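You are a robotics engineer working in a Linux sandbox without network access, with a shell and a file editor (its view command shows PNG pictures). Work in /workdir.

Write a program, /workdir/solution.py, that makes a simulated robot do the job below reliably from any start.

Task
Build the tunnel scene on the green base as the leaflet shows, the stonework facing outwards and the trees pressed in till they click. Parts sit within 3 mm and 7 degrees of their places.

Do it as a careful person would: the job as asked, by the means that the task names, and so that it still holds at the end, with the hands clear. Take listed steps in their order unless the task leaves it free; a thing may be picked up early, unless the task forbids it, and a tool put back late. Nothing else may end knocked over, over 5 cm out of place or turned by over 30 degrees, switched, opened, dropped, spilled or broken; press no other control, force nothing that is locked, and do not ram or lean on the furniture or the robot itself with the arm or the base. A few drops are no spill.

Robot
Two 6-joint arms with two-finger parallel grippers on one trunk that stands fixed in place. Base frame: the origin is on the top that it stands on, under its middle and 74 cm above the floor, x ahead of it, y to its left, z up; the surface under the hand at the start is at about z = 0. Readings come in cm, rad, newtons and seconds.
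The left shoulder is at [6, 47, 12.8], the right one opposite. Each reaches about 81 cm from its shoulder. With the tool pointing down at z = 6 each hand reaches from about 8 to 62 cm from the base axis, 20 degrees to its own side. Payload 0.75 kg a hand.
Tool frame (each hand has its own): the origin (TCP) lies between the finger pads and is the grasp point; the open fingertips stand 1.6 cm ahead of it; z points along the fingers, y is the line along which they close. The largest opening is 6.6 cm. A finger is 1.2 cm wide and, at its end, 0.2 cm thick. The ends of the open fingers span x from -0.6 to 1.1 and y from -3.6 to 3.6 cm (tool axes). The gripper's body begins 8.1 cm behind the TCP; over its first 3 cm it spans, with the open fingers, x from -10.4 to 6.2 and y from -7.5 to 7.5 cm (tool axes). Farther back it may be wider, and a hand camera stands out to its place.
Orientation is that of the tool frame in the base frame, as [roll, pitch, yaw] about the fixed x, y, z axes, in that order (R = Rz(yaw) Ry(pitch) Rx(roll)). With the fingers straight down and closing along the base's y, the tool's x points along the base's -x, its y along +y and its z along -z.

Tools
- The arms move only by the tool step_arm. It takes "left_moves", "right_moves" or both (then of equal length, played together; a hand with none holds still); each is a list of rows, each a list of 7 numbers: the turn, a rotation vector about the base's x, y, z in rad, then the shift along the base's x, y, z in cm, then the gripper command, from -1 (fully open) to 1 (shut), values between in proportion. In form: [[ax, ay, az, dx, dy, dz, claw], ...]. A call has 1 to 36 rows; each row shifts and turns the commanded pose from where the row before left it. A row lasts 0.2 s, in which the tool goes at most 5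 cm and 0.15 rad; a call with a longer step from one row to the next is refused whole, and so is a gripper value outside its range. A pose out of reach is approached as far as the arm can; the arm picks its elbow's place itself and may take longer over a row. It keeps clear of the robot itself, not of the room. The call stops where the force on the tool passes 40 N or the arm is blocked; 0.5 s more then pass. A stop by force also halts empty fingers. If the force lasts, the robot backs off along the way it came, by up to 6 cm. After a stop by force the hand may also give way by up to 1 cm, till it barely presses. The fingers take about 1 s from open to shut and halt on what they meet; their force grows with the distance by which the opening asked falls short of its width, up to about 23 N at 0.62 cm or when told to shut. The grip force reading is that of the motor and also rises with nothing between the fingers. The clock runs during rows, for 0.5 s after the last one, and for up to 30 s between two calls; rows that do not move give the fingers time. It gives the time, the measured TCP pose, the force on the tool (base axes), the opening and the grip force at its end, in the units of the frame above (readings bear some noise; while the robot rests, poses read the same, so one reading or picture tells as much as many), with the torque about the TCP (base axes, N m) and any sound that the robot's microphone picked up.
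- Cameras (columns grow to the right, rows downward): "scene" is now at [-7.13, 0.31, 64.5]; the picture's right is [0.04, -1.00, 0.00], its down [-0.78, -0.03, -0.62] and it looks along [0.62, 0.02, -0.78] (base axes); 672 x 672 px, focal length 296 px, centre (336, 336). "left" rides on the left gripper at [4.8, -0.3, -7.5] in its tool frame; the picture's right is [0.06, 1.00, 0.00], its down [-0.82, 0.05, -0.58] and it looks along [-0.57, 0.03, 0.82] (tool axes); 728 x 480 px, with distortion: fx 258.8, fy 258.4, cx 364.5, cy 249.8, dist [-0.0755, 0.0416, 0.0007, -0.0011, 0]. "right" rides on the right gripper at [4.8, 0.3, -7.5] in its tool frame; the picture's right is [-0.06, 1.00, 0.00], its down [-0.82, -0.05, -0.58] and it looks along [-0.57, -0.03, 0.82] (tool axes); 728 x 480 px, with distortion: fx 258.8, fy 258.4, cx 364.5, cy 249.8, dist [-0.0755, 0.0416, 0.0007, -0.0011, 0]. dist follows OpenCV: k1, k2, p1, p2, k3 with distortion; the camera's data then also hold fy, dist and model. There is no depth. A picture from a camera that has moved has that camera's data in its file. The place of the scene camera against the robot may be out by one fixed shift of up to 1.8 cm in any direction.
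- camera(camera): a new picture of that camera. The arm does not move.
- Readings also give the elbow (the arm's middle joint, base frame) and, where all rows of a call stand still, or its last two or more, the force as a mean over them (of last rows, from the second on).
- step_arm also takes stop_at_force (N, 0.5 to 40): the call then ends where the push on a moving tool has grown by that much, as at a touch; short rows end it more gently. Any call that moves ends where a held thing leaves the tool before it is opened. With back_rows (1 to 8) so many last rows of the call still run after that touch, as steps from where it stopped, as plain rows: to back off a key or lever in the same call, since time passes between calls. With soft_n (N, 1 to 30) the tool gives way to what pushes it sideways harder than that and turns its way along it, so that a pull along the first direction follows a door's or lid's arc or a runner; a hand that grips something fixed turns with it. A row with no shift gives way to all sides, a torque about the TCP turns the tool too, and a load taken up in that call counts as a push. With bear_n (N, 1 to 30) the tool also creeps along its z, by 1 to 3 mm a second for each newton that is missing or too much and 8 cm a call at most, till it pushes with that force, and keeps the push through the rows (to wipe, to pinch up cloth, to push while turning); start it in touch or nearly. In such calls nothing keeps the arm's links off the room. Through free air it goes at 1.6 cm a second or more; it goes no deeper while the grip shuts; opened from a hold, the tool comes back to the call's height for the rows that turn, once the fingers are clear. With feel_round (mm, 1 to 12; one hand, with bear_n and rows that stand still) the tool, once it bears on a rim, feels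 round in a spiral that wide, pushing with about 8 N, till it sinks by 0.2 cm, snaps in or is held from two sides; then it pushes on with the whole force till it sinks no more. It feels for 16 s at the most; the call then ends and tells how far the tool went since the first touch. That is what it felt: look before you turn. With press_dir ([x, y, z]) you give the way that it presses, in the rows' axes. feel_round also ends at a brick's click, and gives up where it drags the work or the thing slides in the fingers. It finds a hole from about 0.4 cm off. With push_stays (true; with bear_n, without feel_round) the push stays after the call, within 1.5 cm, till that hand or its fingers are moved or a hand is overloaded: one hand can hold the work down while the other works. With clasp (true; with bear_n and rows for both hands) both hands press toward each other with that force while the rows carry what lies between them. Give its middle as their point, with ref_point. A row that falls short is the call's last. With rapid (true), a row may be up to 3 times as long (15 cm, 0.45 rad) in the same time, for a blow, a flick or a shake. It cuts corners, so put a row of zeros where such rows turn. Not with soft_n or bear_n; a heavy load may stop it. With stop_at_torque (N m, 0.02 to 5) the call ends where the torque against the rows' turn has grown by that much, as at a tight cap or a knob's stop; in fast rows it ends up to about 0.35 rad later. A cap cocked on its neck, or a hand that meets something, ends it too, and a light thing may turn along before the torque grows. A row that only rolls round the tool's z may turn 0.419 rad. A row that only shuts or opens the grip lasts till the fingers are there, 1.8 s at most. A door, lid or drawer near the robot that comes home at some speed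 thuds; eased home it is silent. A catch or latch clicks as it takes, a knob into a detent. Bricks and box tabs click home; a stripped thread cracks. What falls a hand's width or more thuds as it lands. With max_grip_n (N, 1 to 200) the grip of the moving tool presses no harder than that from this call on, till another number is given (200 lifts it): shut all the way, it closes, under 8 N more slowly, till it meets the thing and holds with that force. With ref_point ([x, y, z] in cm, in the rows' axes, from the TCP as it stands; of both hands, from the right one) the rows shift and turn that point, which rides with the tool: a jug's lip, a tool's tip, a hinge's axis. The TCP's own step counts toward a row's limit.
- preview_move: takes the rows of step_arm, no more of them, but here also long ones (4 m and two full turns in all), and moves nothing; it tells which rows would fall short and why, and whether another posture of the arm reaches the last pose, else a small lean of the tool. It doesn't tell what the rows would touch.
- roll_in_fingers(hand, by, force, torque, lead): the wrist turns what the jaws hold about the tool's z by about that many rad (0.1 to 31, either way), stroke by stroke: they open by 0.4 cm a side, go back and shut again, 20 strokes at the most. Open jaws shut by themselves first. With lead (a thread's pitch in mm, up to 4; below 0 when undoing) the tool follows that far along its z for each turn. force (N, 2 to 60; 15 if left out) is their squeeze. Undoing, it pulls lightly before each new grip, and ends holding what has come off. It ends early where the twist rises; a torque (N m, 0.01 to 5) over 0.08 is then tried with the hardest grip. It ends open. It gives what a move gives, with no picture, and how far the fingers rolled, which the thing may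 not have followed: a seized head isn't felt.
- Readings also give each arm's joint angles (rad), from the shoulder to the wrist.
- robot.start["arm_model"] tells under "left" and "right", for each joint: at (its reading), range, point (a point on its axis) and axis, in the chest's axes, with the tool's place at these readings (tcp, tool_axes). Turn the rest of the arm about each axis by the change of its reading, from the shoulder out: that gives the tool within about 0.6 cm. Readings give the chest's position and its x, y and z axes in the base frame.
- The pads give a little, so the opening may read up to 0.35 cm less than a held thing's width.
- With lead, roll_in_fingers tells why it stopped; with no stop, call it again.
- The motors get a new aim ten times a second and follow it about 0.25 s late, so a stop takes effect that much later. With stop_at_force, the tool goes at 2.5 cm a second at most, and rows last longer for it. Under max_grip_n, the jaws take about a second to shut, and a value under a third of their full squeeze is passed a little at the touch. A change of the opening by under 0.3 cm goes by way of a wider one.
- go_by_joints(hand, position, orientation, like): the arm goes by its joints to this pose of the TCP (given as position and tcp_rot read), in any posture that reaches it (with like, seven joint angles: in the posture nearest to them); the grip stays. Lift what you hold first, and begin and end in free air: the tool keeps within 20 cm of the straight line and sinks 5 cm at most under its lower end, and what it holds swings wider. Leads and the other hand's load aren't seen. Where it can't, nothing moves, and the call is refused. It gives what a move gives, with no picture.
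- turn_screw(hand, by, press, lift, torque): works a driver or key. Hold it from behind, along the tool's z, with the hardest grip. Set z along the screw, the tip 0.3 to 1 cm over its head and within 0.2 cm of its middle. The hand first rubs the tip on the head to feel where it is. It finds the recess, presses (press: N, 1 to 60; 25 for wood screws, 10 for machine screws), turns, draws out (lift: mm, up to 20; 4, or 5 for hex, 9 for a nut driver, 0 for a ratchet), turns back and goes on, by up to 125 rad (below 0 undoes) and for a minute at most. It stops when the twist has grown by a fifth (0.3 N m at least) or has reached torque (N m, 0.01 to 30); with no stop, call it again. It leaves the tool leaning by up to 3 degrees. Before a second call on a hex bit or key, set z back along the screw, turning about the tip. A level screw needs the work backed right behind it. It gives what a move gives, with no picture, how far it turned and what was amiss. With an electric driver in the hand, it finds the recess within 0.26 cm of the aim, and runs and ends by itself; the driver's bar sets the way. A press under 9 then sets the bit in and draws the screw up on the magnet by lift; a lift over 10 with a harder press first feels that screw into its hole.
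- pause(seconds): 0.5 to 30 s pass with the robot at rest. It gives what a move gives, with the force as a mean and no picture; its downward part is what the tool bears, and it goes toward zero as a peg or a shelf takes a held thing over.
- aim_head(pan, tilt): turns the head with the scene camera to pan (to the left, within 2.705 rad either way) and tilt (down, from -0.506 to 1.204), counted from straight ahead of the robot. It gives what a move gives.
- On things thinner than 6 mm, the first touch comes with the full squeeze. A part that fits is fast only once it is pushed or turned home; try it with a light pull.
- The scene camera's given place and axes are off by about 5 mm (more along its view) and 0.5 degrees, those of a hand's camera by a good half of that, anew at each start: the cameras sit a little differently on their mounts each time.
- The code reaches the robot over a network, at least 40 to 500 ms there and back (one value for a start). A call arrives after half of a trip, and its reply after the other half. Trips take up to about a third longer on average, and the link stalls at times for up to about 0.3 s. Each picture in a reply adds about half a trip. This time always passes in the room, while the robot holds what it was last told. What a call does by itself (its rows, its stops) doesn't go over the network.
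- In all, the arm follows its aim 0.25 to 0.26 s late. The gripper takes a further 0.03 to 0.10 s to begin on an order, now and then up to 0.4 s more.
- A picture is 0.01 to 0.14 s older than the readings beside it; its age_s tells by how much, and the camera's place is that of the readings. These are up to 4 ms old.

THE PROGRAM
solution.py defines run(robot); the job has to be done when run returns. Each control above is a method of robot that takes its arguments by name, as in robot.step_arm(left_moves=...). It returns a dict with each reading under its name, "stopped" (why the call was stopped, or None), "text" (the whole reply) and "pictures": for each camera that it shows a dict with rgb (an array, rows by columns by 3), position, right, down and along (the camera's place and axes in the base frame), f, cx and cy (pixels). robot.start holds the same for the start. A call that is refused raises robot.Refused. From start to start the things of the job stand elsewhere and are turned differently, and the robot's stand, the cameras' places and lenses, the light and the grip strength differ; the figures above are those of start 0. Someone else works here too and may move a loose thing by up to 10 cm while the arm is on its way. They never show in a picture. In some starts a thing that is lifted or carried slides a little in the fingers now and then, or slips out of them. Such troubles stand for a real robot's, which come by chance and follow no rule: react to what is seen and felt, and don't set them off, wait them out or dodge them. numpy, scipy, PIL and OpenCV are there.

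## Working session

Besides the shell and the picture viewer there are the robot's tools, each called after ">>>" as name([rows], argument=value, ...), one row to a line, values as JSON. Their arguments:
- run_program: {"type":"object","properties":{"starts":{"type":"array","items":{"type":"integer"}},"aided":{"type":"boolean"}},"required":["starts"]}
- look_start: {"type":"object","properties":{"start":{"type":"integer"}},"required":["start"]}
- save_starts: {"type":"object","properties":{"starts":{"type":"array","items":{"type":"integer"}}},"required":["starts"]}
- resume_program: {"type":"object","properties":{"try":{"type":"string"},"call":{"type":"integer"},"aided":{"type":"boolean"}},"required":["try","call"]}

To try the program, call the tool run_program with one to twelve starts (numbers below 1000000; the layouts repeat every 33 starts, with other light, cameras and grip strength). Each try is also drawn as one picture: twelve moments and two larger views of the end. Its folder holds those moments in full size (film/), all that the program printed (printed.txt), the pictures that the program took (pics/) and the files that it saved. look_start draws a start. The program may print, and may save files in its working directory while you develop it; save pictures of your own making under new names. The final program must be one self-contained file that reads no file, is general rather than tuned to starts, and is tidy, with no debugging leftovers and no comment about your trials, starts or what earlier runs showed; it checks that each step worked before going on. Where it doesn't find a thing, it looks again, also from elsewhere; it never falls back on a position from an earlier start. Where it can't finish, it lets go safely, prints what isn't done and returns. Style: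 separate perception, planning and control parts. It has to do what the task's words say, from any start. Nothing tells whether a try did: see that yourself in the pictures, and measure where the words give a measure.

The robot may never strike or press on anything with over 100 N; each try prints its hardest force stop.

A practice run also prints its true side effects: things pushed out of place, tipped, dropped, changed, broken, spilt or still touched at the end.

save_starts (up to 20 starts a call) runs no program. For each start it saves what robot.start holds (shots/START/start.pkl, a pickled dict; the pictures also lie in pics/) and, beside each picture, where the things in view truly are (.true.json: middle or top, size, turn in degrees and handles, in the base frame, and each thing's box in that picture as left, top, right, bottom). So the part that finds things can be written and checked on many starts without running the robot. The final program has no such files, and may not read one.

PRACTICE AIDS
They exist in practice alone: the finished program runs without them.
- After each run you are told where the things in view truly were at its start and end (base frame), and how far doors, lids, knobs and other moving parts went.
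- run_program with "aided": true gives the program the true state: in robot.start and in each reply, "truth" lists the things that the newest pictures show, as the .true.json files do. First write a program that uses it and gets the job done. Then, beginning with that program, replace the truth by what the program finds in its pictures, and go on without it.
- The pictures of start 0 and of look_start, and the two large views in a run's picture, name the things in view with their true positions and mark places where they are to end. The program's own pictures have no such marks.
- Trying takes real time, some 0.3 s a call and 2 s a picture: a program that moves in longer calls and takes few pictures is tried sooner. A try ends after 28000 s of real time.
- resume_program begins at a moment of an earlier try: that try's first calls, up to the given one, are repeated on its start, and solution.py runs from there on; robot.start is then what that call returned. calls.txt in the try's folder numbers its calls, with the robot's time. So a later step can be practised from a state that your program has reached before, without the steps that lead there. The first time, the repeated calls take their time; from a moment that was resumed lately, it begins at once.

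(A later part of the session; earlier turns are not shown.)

```bash
cd /workdir && ls -la . src dev && wc -l src/*.py
```

```text
.:
total 92
drwxr-xr-x 10 agent agent  4096 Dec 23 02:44 .
drwxr-xr-x 22 root  root   4096 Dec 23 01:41 ..
drwx------  3 agent agent  4096 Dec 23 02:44 .config
drwxr-xr-x  2 agent agent  4096 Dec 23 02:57 dev
drwxr-xr-x  2 agent agent  4096 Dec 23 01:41 pics
drwxr-xr-x 18 agent agent  4096 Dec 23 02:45 runs
drwxr-xr-x 42 agent agent  4096 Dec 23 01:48 shots
-rw-r--r--  1 agent agent 43765 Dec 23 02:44 solution.py
drwxr-xr-x  2 agent agent  4096 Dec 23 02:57 src
drwxr-xr-x  3 agent agent  4096 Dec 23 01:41 start0
drwxr-xr-x  2 agent agent  4096 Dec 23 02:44 v

dev:
total 300
drwxr-xr-x  2 agent agent  4096 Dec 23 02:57 .
drwxr-xr-x 10 agent agent  4096 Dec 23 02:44 ..
-rw-r--r--  1 agent agent  1821 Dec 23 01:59 an_motor.py
-rw-r--r--  1 agent agent  1892 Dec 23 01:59 an_motor2.py
-rw-r--r--  1 agent agent  1250 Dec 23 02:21 dv.py
-rw-r--r--  1 agent agent   830 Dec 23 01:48 e1.py
-rw-r--r--  1 agent agent  2087 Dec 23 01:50 e2.py
-rw-r--r--  1 agent agent  1668 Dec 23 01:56 e3.py
-rw-r--r--  1 agent agent  1993 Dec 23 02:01 e4.py
-rw-r--r--  1 agent agent  6787 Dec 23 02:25 e5.py
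-rw-r--r--  1 agent agent  2012 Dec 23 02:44 e6.py
-rw-r--r--  1 agent agent  4477 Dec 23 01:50 exlib.py
-rw-r--r--  1 agent agent  2958 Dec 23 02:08 kcal.py
-rw-r--r--  1 agent agent   736 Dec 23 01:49 kin.py
-rw-r--r--  1 agent agent   589 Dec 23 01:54 load.py
-rwxr-xr-x  1 agent agent    97 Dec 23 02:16 mk.sh
-rw-r--r--  1 agent agent  1970 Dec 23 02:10 models0.py
-rw-r--r--  1 agent agent  4934 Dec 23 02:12 models1.py
-rw-r--r--  1 agent agent   871 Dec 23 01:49 mont.py
-rw-r--r--  1 agent agent  6567 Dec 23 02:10 off.py
-rw-r--r--  1 agent agent 89049 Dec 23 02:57 sol.py
-rw-r--r--  1 agent agent   789 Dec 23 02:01 t1.py
-rw-r--r--  1 agent agent  2378 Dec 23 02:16 t10.py
-rw-r--r--  1 agent agent  1585 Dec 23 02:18 t11.py
-rw-r--r--  1 agent agent  1153 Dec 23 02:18 t12.py
-rw-r--r--  1 agent agent  1509 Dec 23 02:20 t13.py
-rw-r--r--  1 agent agent  1411 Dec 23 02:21 t14.py
-rw-r--r--  1 agent agent  5423 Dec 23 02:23 t15.py
-rw-r--r--  1 agent agent  2207 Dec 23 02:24 t16.py
-rw-r--r--  1 agent agent   706 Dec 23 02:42 t17.py
-rw-r--r--  1 agent agent  1271 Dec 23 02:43 t18.py
-rw-r--r--  1 agent agent  2612 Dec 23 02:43 t19.py
-rw-r--r--  1 agent agent  1045 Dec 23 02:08 t2.py
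-rw-r--r--  1 agent agent  1179 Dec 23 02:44 t20.py
-rw-r--r--  1 agent agent   875 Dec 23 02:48 t21.py
-rw-r--r--  1 agent agent   694 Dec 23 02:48 t22.py
-rw-r--r--  1 agent agent   635 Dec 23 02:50 t23.py
-rw-r--r--  1 agent agent  1657 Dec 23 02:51 t24.py
-rw-r--r--  1 agent agent  1015 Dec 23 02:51 t25.py
-rw-r--r--  1 agent agent  2921 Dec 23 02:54 t26.py
-rw-r--r--  1 agent agent  2064 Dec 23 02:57 t27.py
-rw-r--r--  1 agent agent   954 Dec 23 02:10 t3.py
-rw-r--r--  1 agent agent  1380 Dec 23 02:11 t4.py
-rw-r--r--  1 agent agent   852 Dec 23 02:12 t5.py
-rw-r--r--  1 agent agent  1819 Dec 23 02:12 t6.py
-rw-r--r--  1 agent agent   368 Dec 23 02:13 t7.py
-rw-r--r--  1 agent agent  3813 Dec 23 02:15 t8.py
-rw-r--r--  1 agent agent  1875 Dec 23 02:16 t9.py
-rw-r--r--  1 agent agent   890 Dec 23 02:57 truth.py

src:
total 112
drwxr-xr-x  2 agent agent  4096 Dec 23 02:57 .
drwxr-xr-x 10 agent agent  4096 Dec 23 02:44 ..
-rw-r--r--  1 agent agent 11149 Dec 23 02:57 a_geometry.py
-rw-r--r--  1 agent agent  9495 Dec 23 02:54 b_kit.py
-rw-r--r--  1 agent agent  4905 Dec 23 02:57 c_body.py
-rw-r--r--  1 agent agent 16593 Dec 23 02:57 d_perception.py
-rw-r--r--  1 agent agent 22806 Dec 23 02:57 e_parts.py
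-rw-r--r--  1 agent agent 17725 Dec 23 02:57 f_planning.py
-rw-r--r--  1 agent agent  6376 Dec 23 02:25 g_control.py
  247 src/a_geometry.py
  182 src/b_kit.py
   92 src/c_body.py
  300 src/d_perception.py
  421 src/e_parts.py
  309 src/f_planning.py
  120 src/g_control.py
 1671 total
```

```bash
cd /workdir && cat src/a_geometry.py src/b_kit.py
```

```text
"""Builds the short tunnel scene with two arms.

Units are cm and rad. A pose is a 4 x 4 matrix. The file has six parts: geometry, the kit as
the leaflet shows it, the robot's body, perception, planning, and control with the job itself.
"""
import os
from dataclasses import dataclass, replace
from functools import cache
from itertools import islice, product

os.environ.setdefault("OPENBLAS_NUM_THREADS", "1")

import cv2
import numpy as np
from scipy.spatial import ConvexHull
from scipy.spatial.transform import Rotation

cv2.setNumThreads(1)

# ======================================================================================
# Geometry
# ======================================================================================

X, Y, Z = np.eye(3)
DEG = np.pi / 180
ORIGIN = np.eye(4)
RANDOM = np.random.default_rng(0)


def length(v):
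    return np.linalg.norm(v, axis=-1)


def unit(v):
    return v / np.maximum(length(v), 1e-12)[..., None]


def turn(rotvec):
    return Rotation.from_rotvec(np.reshape(rotvec, (-1, 3))).as_matrix().reshape(np.shape(rotvec) + (3,))


def rotvec(matrix):
    return Rotation.from_matrix(matrix).as_rotvec()


def swing(a, b):
    """The shortest rotation that takes the direction a to b."""
    return turn(unit(np.cross(a, b)) * np.arctan2(length(np.cross(a, b)), a @ b))


def pose(position=(0, 0, 0), rotation=np.eye(3)):
    """One pose, or a stack of them where positions or rotations come in a stack."""
    T = np.zeros(np.broadcast_shapes(np.shape(position)[:-1], rotation.shape[:-2]) + (4, 4))
    T[..., :3, :3], T[..., :3, 3], T[..., 3, 3] = rotation, position, 1
    return T


def flat_pose(x, y, z=0.0, yaw=0.0):
    return pose((x, y, z), turn(yaw * Z))


def inverse(T):
    back = np.swapaxes(T[..., :3, :3], -1, -2)
    return pose(-(back @ T[..., :3, 3:])[..., 0], back)


def apply(T, points):
    """The points carried by a pose, or by each of a stack of poses."""
    moved = np.asarray(points) @ np.swapaxes(T[..., :3, :3], -1, -2)
    return moved + (T[..., None, :3, 3] if np.ndim(points) > 1 else T[..., :3, 3])


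def shifted(T, shift):
    return pose(T[..., :3, 3] + shift, T[..., :3, :3])


def nudged(T, step):
    """T shifted by step[:3] and turned about its own origin by step[3:], both in outer axes."""
    return pose(T[..., :3, 3] + step[..., :3], turn(step[..., 3:]) @ T[..., :3, :3])


def gap(A, B):
    """The step that nudges pose B onto pose A."""
    return np.concatenate([A[..., :3, 3] - B[..., :3, 3], rotvec((A @ inverse(B))[..., :3, :3])], -1)


def between(A, B, count):
    """So many poses on the straight way from A to B, ending with B."""
    return nudged(A, np.linspace(0, 1, count + 1)[1:, None] * gap(B, A))


def skew(v):
    return np.array([[0, -v[2], v[1]], [v[2], 0, -v[0]], [-v[1], v[0], 0]])


def grid(xs, ys, z):
    return np.stack(np.broadcast_arrays(xs[None, :], ys[:, None], z), -1)


def box(x, y, z):
    """Corners of a box; each side is (low, high), or a half width about zero."""
    x, y, z = ((-s, s) if np.isscalar(s) else s for s in (x, y, z))
    return np.array([(a, b, c) for a in x for b in y for c in z], float)


def prism(outline, axis, half):
    """Corners of a flat outline drawn out both ways along an axis."""
    return np.vstack([np.insert(np.array(outline, float), axis, s, axis=1) for s in (-half, half)])


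def lathe(profile, centre=(0, 0), sides=12):
    """Corners of a round body with the given (radius, height) rings."""
    angles = np.arange(sides) * 2 * np.pi / sides
    return np.array([(centre[0] + r * np.cos(a), centre[1] + r * np.sin(a), z)
                     for r, z in profile for a in angles])


def rectangle(x, y, half_x, half_y, z=0.0):
    return np.array([(x + a * half_x, y + b * half_y, z) for a, b in ((-1, -1), (1, -1), (1, 1), (-1, 1))])


class Shape:
    """A rigid body made of convex pieces, each (material, corners).

    Marks are level outlines on its top, each (material that lies around it, corners).
    """

    def __init__(self, pieces, marks=(), spacing=0.25):
        self.materials = np.array([material for material, _ in pieces])
        self.corners = np.vstack([corners for _, corners in pieces])
        hulls = [ConvexHull(corners) for _, corners in pieces]
        planes = [np.unique(hull.equations.round(6), axis=0) for hull in hulls]
        self.planes = np.vstack(planes).astype(np.float32)
        self.first_plane = np.cumsum([0] + [len(p) for p in planes[:-1]])
        self.low, self.high = self.corners.min(0), self.corners.max(0)
        self.middle = (self.low + self.high) / 2
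        self.radius = length(self.corners - self.middle).max()
        self.hulls, self.marks = hulls, marks
        self._sample_edges(hulls, marks, spacing)
        probes = np.vstack([self.corners, self.points[~self.marked]])
        self.probes = probes[np.unique(np.round(probes / spacing), axis=0, return_index=True)[1]]

    def _sample_edges(self, hulls, marks, spacing):
        """Spreads points along all edges, each with its direction, its two faces and its material."""
        edges = []
        for piece, hull in enumerate(hulls):
            for face, neighbours in enumerate(hull.neighbors):
                for k, other in enumerate(neighbours):
                    left, right = hull.equations[face, :3], hull.equations[other, :3]
                    if other > face and left @ right < 0.9995:
                        a, b = hull.points[np.delete(hull.simplices[face], k)]
                        ends = (a, b) if np.cross(left, right) @ (b - a) > 0 else (b, a)
                        edges.append((*ends, left, right, self.materials[piece], piece))
        for material, corners in marks:
            edges += [(corners[k], corners[k - 1], Z, Z, material, -1) for k in range(len(corners))]
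        a, b, left, right, material, piece = (np.array(column) for column in zip(*edges))
        lengths = length(b - a)
        counts = np.maximum(1, np.round(lengths / spacing)).astype(int)
        edge = np.repeat(np.arange(len(edges)), counts)
        points = a[edge] + np.concatenate([(np.arange(n) + 0.5) / n for n in counts])[:, None] * (b - a)[edge]
        tangents, left, right, piece = unit(b - a)[edge], left[edge], right[edge], piece[edge]
        others = (np.arange(len(hulls)) != piece[:, None]) & (piece[:, None] >= 0)

        def buried(offsets):
            return ((self.piece_distances(points + offsets) < 0) & others).any(1)

        # Where a face lies against another piece, the surface runs on like its mirror image.
        left_joined = buried(0.012 * left - 0.04 * np.cross(tangents, left))[:, None]
        right_joined = buried(0.012 * right + 0.04 * np.cross(tangents, right))[:, None]
        overlap = 2 * np.vecdot(left, right)[:, None]
        left, right = np.where(left_joined, right - overlap * left, left), np.where(right_joined, left - overlap * right, right)
        keep = ~(buried(0.04 * np.cross(tangents, left) - 0.012 * left) | buried(0.01 * unit(left + right))
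                 | buried(-0.04 * np.cross(tangents, right) - 0.012 * right))
        self.points, self.tangents, self.left, self.right = points[keep], tangents[keep], left[keep], right[keep]
        self.material, self.marked = material[edge][keep], piece[keep] < 0
        self.lengths = (lengths / counts)[edge][keep]
        self.sharp = np.vecdot(self.left, self.right) < 0.7

    def piece_distances(self, points):
        heights = np.asarray(points, np.float32) @ self.planes[:, :3].T + self.planes[:, 3]
        return np.maximum.reduceat(heights, self.first_plane, axis=-1)

    def distance(self, points):
        """Signed distance of points from the surface; near corners it errs on the low side."""
        return self.piece_distances(points).min(-1)

    def on_marked_top(self, points):
        """Which points lie on the material that the marks bound."""
        inside = np.zeros(len(points), bool)
        for _, corners in self.marks:
            sides = np.cross(corners - np.roll(corners, 1, 0), Z)
            heights = points @ sides.T - (corners * sides).sum(1)
            inside ^= (heights > 0).all(1) | (heights < 0).all(1)
        return inside & (abs(points[:, 2] - corners[0, 2]) < 0.02)

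    def cast(self, eye, rays):
        """For rays from one point: the multiple of each at which it enters (inf: never), and the material."""
        reach, material = np.full(len(rays), np.inf), np.full(len(rays), -1)
        toward = self.middle - eye
        near = np.flatnonzero(toward @ toward - np.maximum(rays @ toward, 0) ** 2 / (rays ** 2 @ np.ones(3))
                              < self.radius ** 2)
        with np.errstate(divide="ignore", invalid="ignore"):
            height = (self.planes[:, :3] @ eye + self.planes[:, 3]).astype(np.float32)[:, None]
            for start in range(0, len(near), 2000):
                chosen = near[start:start + 2000]
                climb = self.planes[:, :3] @ rays[chosen].T.astype(np.float32)
                crossing = -height / climb
                enter = np.maximum.reduceat(np.where(climb < 0, crossing, 0), self.first_plane)
                leave = np.minimum.reduceat(np.where(climb >= 0, crossing, np.inf), self.first_plane)
                enter[~(enter < leave)] = np.inf
                reach[chosen], material[chosen] = enter.min(0), self.materials[enter.argmin(0)]
        hit = np.flatnonzero(np.isfinite(reach))
        if self.marks:
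            material[hit[self.on_marked_top(eye + reach[hit, None] * rays[hit])]] = self.marks[0][0]
        return reach, np.where(np.isfinite(reach), material, -1)


def cast(solids, eye, rays):
    """The multiple of each ray at which it first meets one of the (shape, pose) pairs, and the material there."""
    reach, material = np.full(len(rays), np.inf), np.full(len(rays), -1)
    for shape, T in solids:
        hit, found = shape.cast((eye - T[:3, 3]) @ T[:3, :3], rays @ T[:3, :3])
        material = np.where(hit < reach, found, material)
        reach = np.minimum(hit, reach)
    return reach, material


def clearance(shape, poses, solids, enough):
    """For each of a stack of poses, how far the shape keeps from the solids, up to `enough`."""
    least = np.full(len(poses), float(enough))

    def probe(outer, points, rows):
        row, column = np.nonzero(((points > outer.low - enough) & (points < outer.high + enough)).all(-1))
        for start in range(0, len(row), 20000):
            chosen = slice(start, start + 20000)
            np.minimum.at(least, rows[row[chosen]], outer.distance(points[row[chosen], column[chosen]]))

    for other, T in solids:
        relative = inverse(T) @ poses
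        middles = apply(relative, shape.middle)
        extents = abs(relative[:, :3, :3]) @ (shape.high - shape.middle) + enough
        near = np.flatnonzero(((middles + extents > other.low) & (middles - extents < other.high)).all(1))
        for start in range(0, len(near), 300):
            rows = near[start:start + 300]
            probe(other, apply(relative[rows], shape.probes), rows)
            probe(shape, apply(inverse(relative[rows]), other.probes), rows)
    return least


# ======================================================================================
# The kit, as the leaflet shows it
# ======================================================================================
# World frame: fixed to the work board, with its origin where the middle of the base's top
# belongs; x runs to the right, y to the back, z up. A seated part has z = 0 on the base's top.

WOOD, MAT, GRASS, STONE, TURF, LEAF, BARK, BRICK, SLATE, CREAM, ROBOT, MOTLEY = range(12)
TABLE_TOP, MAT_TOP, RACK_TOP, BATTEN_TOP = -3.3, -2.2, -1.0, -1.5
TAB = 0.8
BED_DEPTH, HUT_DEPTH = 0.3, 0.3
HUT_PLACE = (10.5, -6.2)
TREE_HOLES = ((12.0, 7.8), (-11.5, 7.5), (-10.5, -7.0))
SIDES = (1, -1)


def arch(material, outer, inner, axis, half):
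    """The convex pieces of an arch whose right half lies between two lines of points."""
    return [(material, prism(np.array([outer[k], outer[k + 1], inner[k + 1], inner[k]]) * (side, 1), axis, half))
            for side in SIDES for k in range(len(outer) - 1)]


def base_shape():
    cuts = [rectangle(0, 0, 14.9, 2.7), rectangle(*HUT_PLACE, 1.7, 1.3), rectangle(0, 0, 15.1, 11)[::-1]]
    cuts += [lathe([(0.43, 0)], hole) for hole in TREE_HOLES]
    for y in SIDES:
        cuts += [rectangle(0, 4.25 * y, 2.2, 0.6), rectangle(0, 7.7 * y, 2.2, 2.0)]
        for x in SIDES:
            cuts += [rectangle(3.4 * x, 4.0 * y, 0.425, 0.8), rectangle(3.4 * x, 7.58 * y, 0.425, 2.0)]
    return Shape([(WOOD, box(15.1, 11, (MAT_TOP, 0)))], [(GRASS, cut) for cut in cuts], spacing=0.4)


def board_shape():
    pieces = [(WOOD, box(33, (-18.6, 11.4), (TABLE_TOP, MAT_TOP))),
              (WOOD, box((-32.25, -17), (-16.1, 11), (MAT_TOP, RACK_TOP)))]
    pieces += [(WOOD, box(0.4, 2.5, (MAT_TOP, BATTEN_TOP)) + (x, -15.9, 0)) for x in (-4.5, 4.5, 19.5, 28.5)]
    return Shape(pieces, [(MAT, rectangle(0, -3.6, 33, 15, MAT_TOP)[::-1])], spacing=0.8)


def track_shape():
    sleepers = [(STONE, box(7.2, 0.82, (0.66, 0.78)) + (0, 1.27 * side, 0)) for side in SIDES]
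    return Shape([(STONE, box(7.25, 2.49, (0, 0.66)))] + sleepers, spacing=0.3)


def portal_shape():
    outer = [(4.65, 0), (4.65, 3.3), (4.65, 6.2), (2.2, 6.2), (0, 6.2)]
    inner = [(3.2, 0), (3.7, 3.3), (3.45, 4.15), (2.2, 4.95), (0, 5.25)]
    tabs = [(STONE, box(0.6, 0.22, (-TAB, 0)) + (4 * side, 0, 0)) for side in SIDES]
    return Shape(arch(STONE, outer, inner, 1, 0.3) + tabs + [(STONE, box(2.2, 0.3, (6.2, 6.8)))])


def wall_shape(high_end):
    pieces = [box((-2.8, -2.05), 0.3, (0, 1.15)), box(1.8, 0.22, (-TAB, 0)),
              prism([(-2.05, 0), (-2.05, 1.15), (2.25, 3.85), (2.8, 3.85), (2.8, 0)], 1, 0.3)]
    return Shape([(STONE, corners * (high_end, 1, 1)) for corners in pieces], spacing=0.2)


def hill_shape():
    outer = [(4.8, 0), (4.8, 4.8), (4.66, 6.0), (4.05, 7.16), (2.95, 8.05), (1.54, 8.6), (0, 8.77)]
    inner = [(3.88, 0), (3.88, 3.3), (3.56, 3.87), (3.07, 4.41), (2.27, 4.89), (1.21, 5.22), (0, 5.34)]
    tabs = [(TURF, box(2, 0.4, (-TAB, 0)) + (0, 4.25 * side, 0)) for side in SIDES]
    bushes = [(LEAF, lathe([(0.55, -0.05), (0.3, 0.28)], sides=6) @ turn(-0.2 * y * X).T + (x, y, z))
              for x, y, z in ((1.6, -3.6, 7.55), (-1.45, -2.8, 8.1), (0.2, -0.9, 8.67), (-1.2, 2.3, 8.3), (1.4, 3.3, 7.8))]
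    return Shape(arch(TURF, outer, inner, 0, 2.88) + tabs + bushes, spacing=0.3)


def slope_shape():
    wedge = prism([(-2.8, 0), (-2.8, 0.76), (1.49, 3.83), (2.8, 4.47), (2.8, 0)], 0, 2.88)
    rock = lathe([(0.67, 2.0), (1.29, 3.4), (1.36, 4.5), (1.0, 5.6), (0.47, 6.25)], sides=10) * (1, 0.8, 1)
    return Shape([(TURF, wedge), (TURF, box(2, 1.8, (-TAB, 0))), (STONE, rock - 0.2 * Y)])


def hut_shape():
    return Shape([(BRICK, box(1.5, 1.1, (0, 1.9))), (SLATE, prism([(-1.2, 1.9), (1.2, 1.9), (0, 2.7)], 0, 1.6)),
                  (BRICK, box((0.92, 1.3), (0.3, 0.68), (2.1, 3.1))),
                  (CREAM, box((-1.15, -0.4), (-1.12, -1.0), (0.05, 1.5)))], spacing=0.15)


def tree_shape():
    crown = [(0.4, 1.35), (0.93, 2.0), (1.25, 2.8), (1.33, 3.8), (1.24, 4.8), (0.92, 5.6), (0.3, 6.2)]
    return Shape([(BARK, lathe([(0.25, -TAB), (0.25, 1.5)], sides=10)), (LEAF, lathe(crown)),
                  (BARK, lathe([(0.67, -0.03), (0.66, 0.1), (0.26, 0.5)], sides=10))], spacing=0.15)


BASE, BOARD = base_shape(), board_shape()
TABLE = Shape([(WOOD, box(90, 90, (TABLE_TOP - 10, TABLE_TOP)))], spacing=100)
LEAFLET = Shape([(MOTLEY, prism([(14.9, TABLE_TOP), (35.8, 21.2), (45, TABLE_TOP)], 0, 23))], spacing=3)


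@dataclass(eq=False)
class Grip:
    """A way to hold a part: the point between the pads, the line along which they close and the width there."""
    point: tuple
    axis: np.ndarray
    width: float
    cost: float = 0.0
    beyond: float = 0.25  # how far the fingertips reach past the point


@dataclass(eq=False)
class Kind:
    """One sort of part."""
    name: str
    shape: Shape
    seats: list  # its poses on the base, in the order in which they are filled
    depth: float  # how far it sinks into a seat
    way_in: list  # the offsets from a seat, in its own axes, through which it comes down to the seat's mouth
    grips: list
    rests: list  # those of its axes that may point up when it is put down on a flat place
    perches: list = ()  # its poses in the rack or on the battens
    symmetry: int = 1  # in how many turns about its z it is the same
    pattern: tuple = None  # points on its patterned face, and the way through to the plain face
    clicks: bool = False


def track_kind():
    return Kind("track", track_shape(), [flat_pose(-7.45 * side, 0, -BED_DEPTH) for side in SIDES], BED_DEPTH,
                way_in=[(0, 0, 2.0), (0, 0, BED_DEPTH)],
                grips=[Grip((x, 0, 0.35), Y, 4.98, abs(x)) for x in (0, -1.5, 1.5)],
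                rests=[Z], perches=[flat_pose(x, -15.9, BATTEN_TOP) for x in (0, 24)], symmetry=2,
                pattern=(grid(np.arange(-6.5, 6.6, 0.23), np.array([-1.6, -1.2, 1.2, 1.6]), 0.78), -0.78 * Z))


def portal_kind():
    places = [(0, 5.8, 0)] + [(x * side, z, cost) for side in SIDES for x, z, cost in ((1.4, 5.7, 1), (3.6, 5.2, 3))]
    face = [(x, -0.3, z) for x in np.arange(-4, 4.1, 0.25) for z in (5.55, 5.85)]
    face += [(4.15 * side, -0.3, z) for z in np.arange(1, 5.4, 0.2) for side in SIDES]
    return Kind("portal", portal_shape(), [flat_pose(3.4 * side, 0, 0, 90 * DEG * side) for side in SIDES], TAB,
                way_in=[(0, 0, 2.6), (0, 0, TAB)],
                grips=[Grip((x, 0, z), Y, 0.6, cost) for x, z, cost in places]
                + [Grip((4.15 * side, 0, 3.0), X, 1.0, 5, beyond=0.0) for side in SIDES],
                rests=[Y, -Y], perches=[flat_pose(-24.5, y, RACK_TOP, yaw) for y in (3.9, 8.9) for yaw in (0, np.pi)],
                pattern=(np.array(face), 0.6 * Y))


def wall_kind(name, high_end):
    places = (0.5, 1.4, 0), (-0.3, 1.2, 0.2), (-1.2, 0.95, 0.8), (1.5, 2.0, 0.8)
    face = [(x * high_end, -0.3, z) for x in np.arange(-1.6, 2.4, 0.25) for z in np.arange(0.5, 1.7 + 0.6 * x, 0.25)]
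    return Kind(name, wall_shape(high_end),
                [flat_pose(-3.4 * high_end * side, 7.58 * side, 0, -90 * DEG * high_end * side) for side in SIDES], TAB,
                way_in=[(-0.9 * high_end, 0, 2.6), (-0.04 * high_end, 0, TAB)],
                grips=[Grip((x * high_end, 0, z), Y, 0.6, cost) for x, z, cost in places]
                + [Grip((0, 0, 0.7), X, 5.6, 5, beyond=0.0)],
                rests=[Y, -Y], pattern=(np.array(face), 0.6 * Y),
                perches=[flat_pose(x, y, RACK_TOP, yaw) for x, y, yaw in product((-28.5, -20.5), (-6.1, -1.1), (0, np.pi))])


def hill_kind():
    grips = [Grip((0, 0, 7.55), X, 5.76)]
    for side in SIDES:
        grips += [Grip((0, 1.5 * side, 7.55), X, 5.76, 1.5), Grip((0, 3.7 * side, 5.4), X, 5.76, 3),
                  Grip((1.6 * side, 0, 7.05), Z, 3.5, 5)]
        grips += [Grip((2.1 * side, y, 1.6), Y, 0.92, 5) for y in (-4.34, 4.34)]
    return Kind("hill", hill_shape(), [flat_pose(0, 0)], TAB, way_in=[(0, 0, 8.6), (0, 0, 6.7), (0, 0, 3.5), (0, 0, TAB)],
                grips=grips, rests=[Z, X, -X, Y, -Y])


def slope_kind():
    rock = [Grip((0, -0.2, 4.5), turn(yaw * Z) @ X, 2.3, 0.5 * np.sin(yaw), beyond=0.7)
            for yaw in np.arange(8) * np.pi / 8]
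    return Kind("slope", slope_shape(), [flat_pose(0, 7.7, 0, np.pi), flat_pose(0, -7.7)], TAB,
                way_in=[(0, -1.0, 5.4), (0, -0.7, 4.2), (0, -0.4, 2.4), (0, -0.04, TAB)],
                grips=rock + [Grip((0, 0.8, 1.8), X, 5.76, 1)], rests=[Z, X, -X, -Y])


def hut_kind():
    return Kind("hut", hut_shape(), [flat_pose(*HUT_PLACE, -HUT_DEPTH)], HUT_DEPTH,
                way_in=[(0, 0, 2.0), (0, 0, HUT_DEPTH)],
                grips=[Grip((0, 0, 1.2), X, 3.05), Grip((0, 0, 1.2), Y, 2.3, 1)], rests=[Z, X, -X, Y, -Y])


def tree_kind():
    return Kind("tree", tree_shape(), [flat_pose(*hole) for hole in TREE_HOLES], TAB, way_in=[(0, 0, 2.6), (0, 0, TAB)],
                grips=[Grip((0, 0, 3.8), X, 2.55, beyond=0.9)], rests=[Y],
                perches=[flat_pose(x, -14, RACK_TOP) for x in (-30, -24.5, -19)], symmetry=24, clicks=True)


TRACK, PORTAL, HILL, SLOPE, HUT, TREE = track_kind(), portal_kind(), hill_kind(), slope_kind(), hut_kind(), tree_kind()
WALLS = wall_kind("right-hand wall", -1), wall_kind("left-hand wall", 1)
STEPS = [(kind, kind.seats[k]) for kinds in ((TRACK,), (PORTAL,), WALLS, (HILL,), (SLOPE,), (HUT,), (TREE,))
         for k in range(len(kinds[0].seats)) for kind in kinds]
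```

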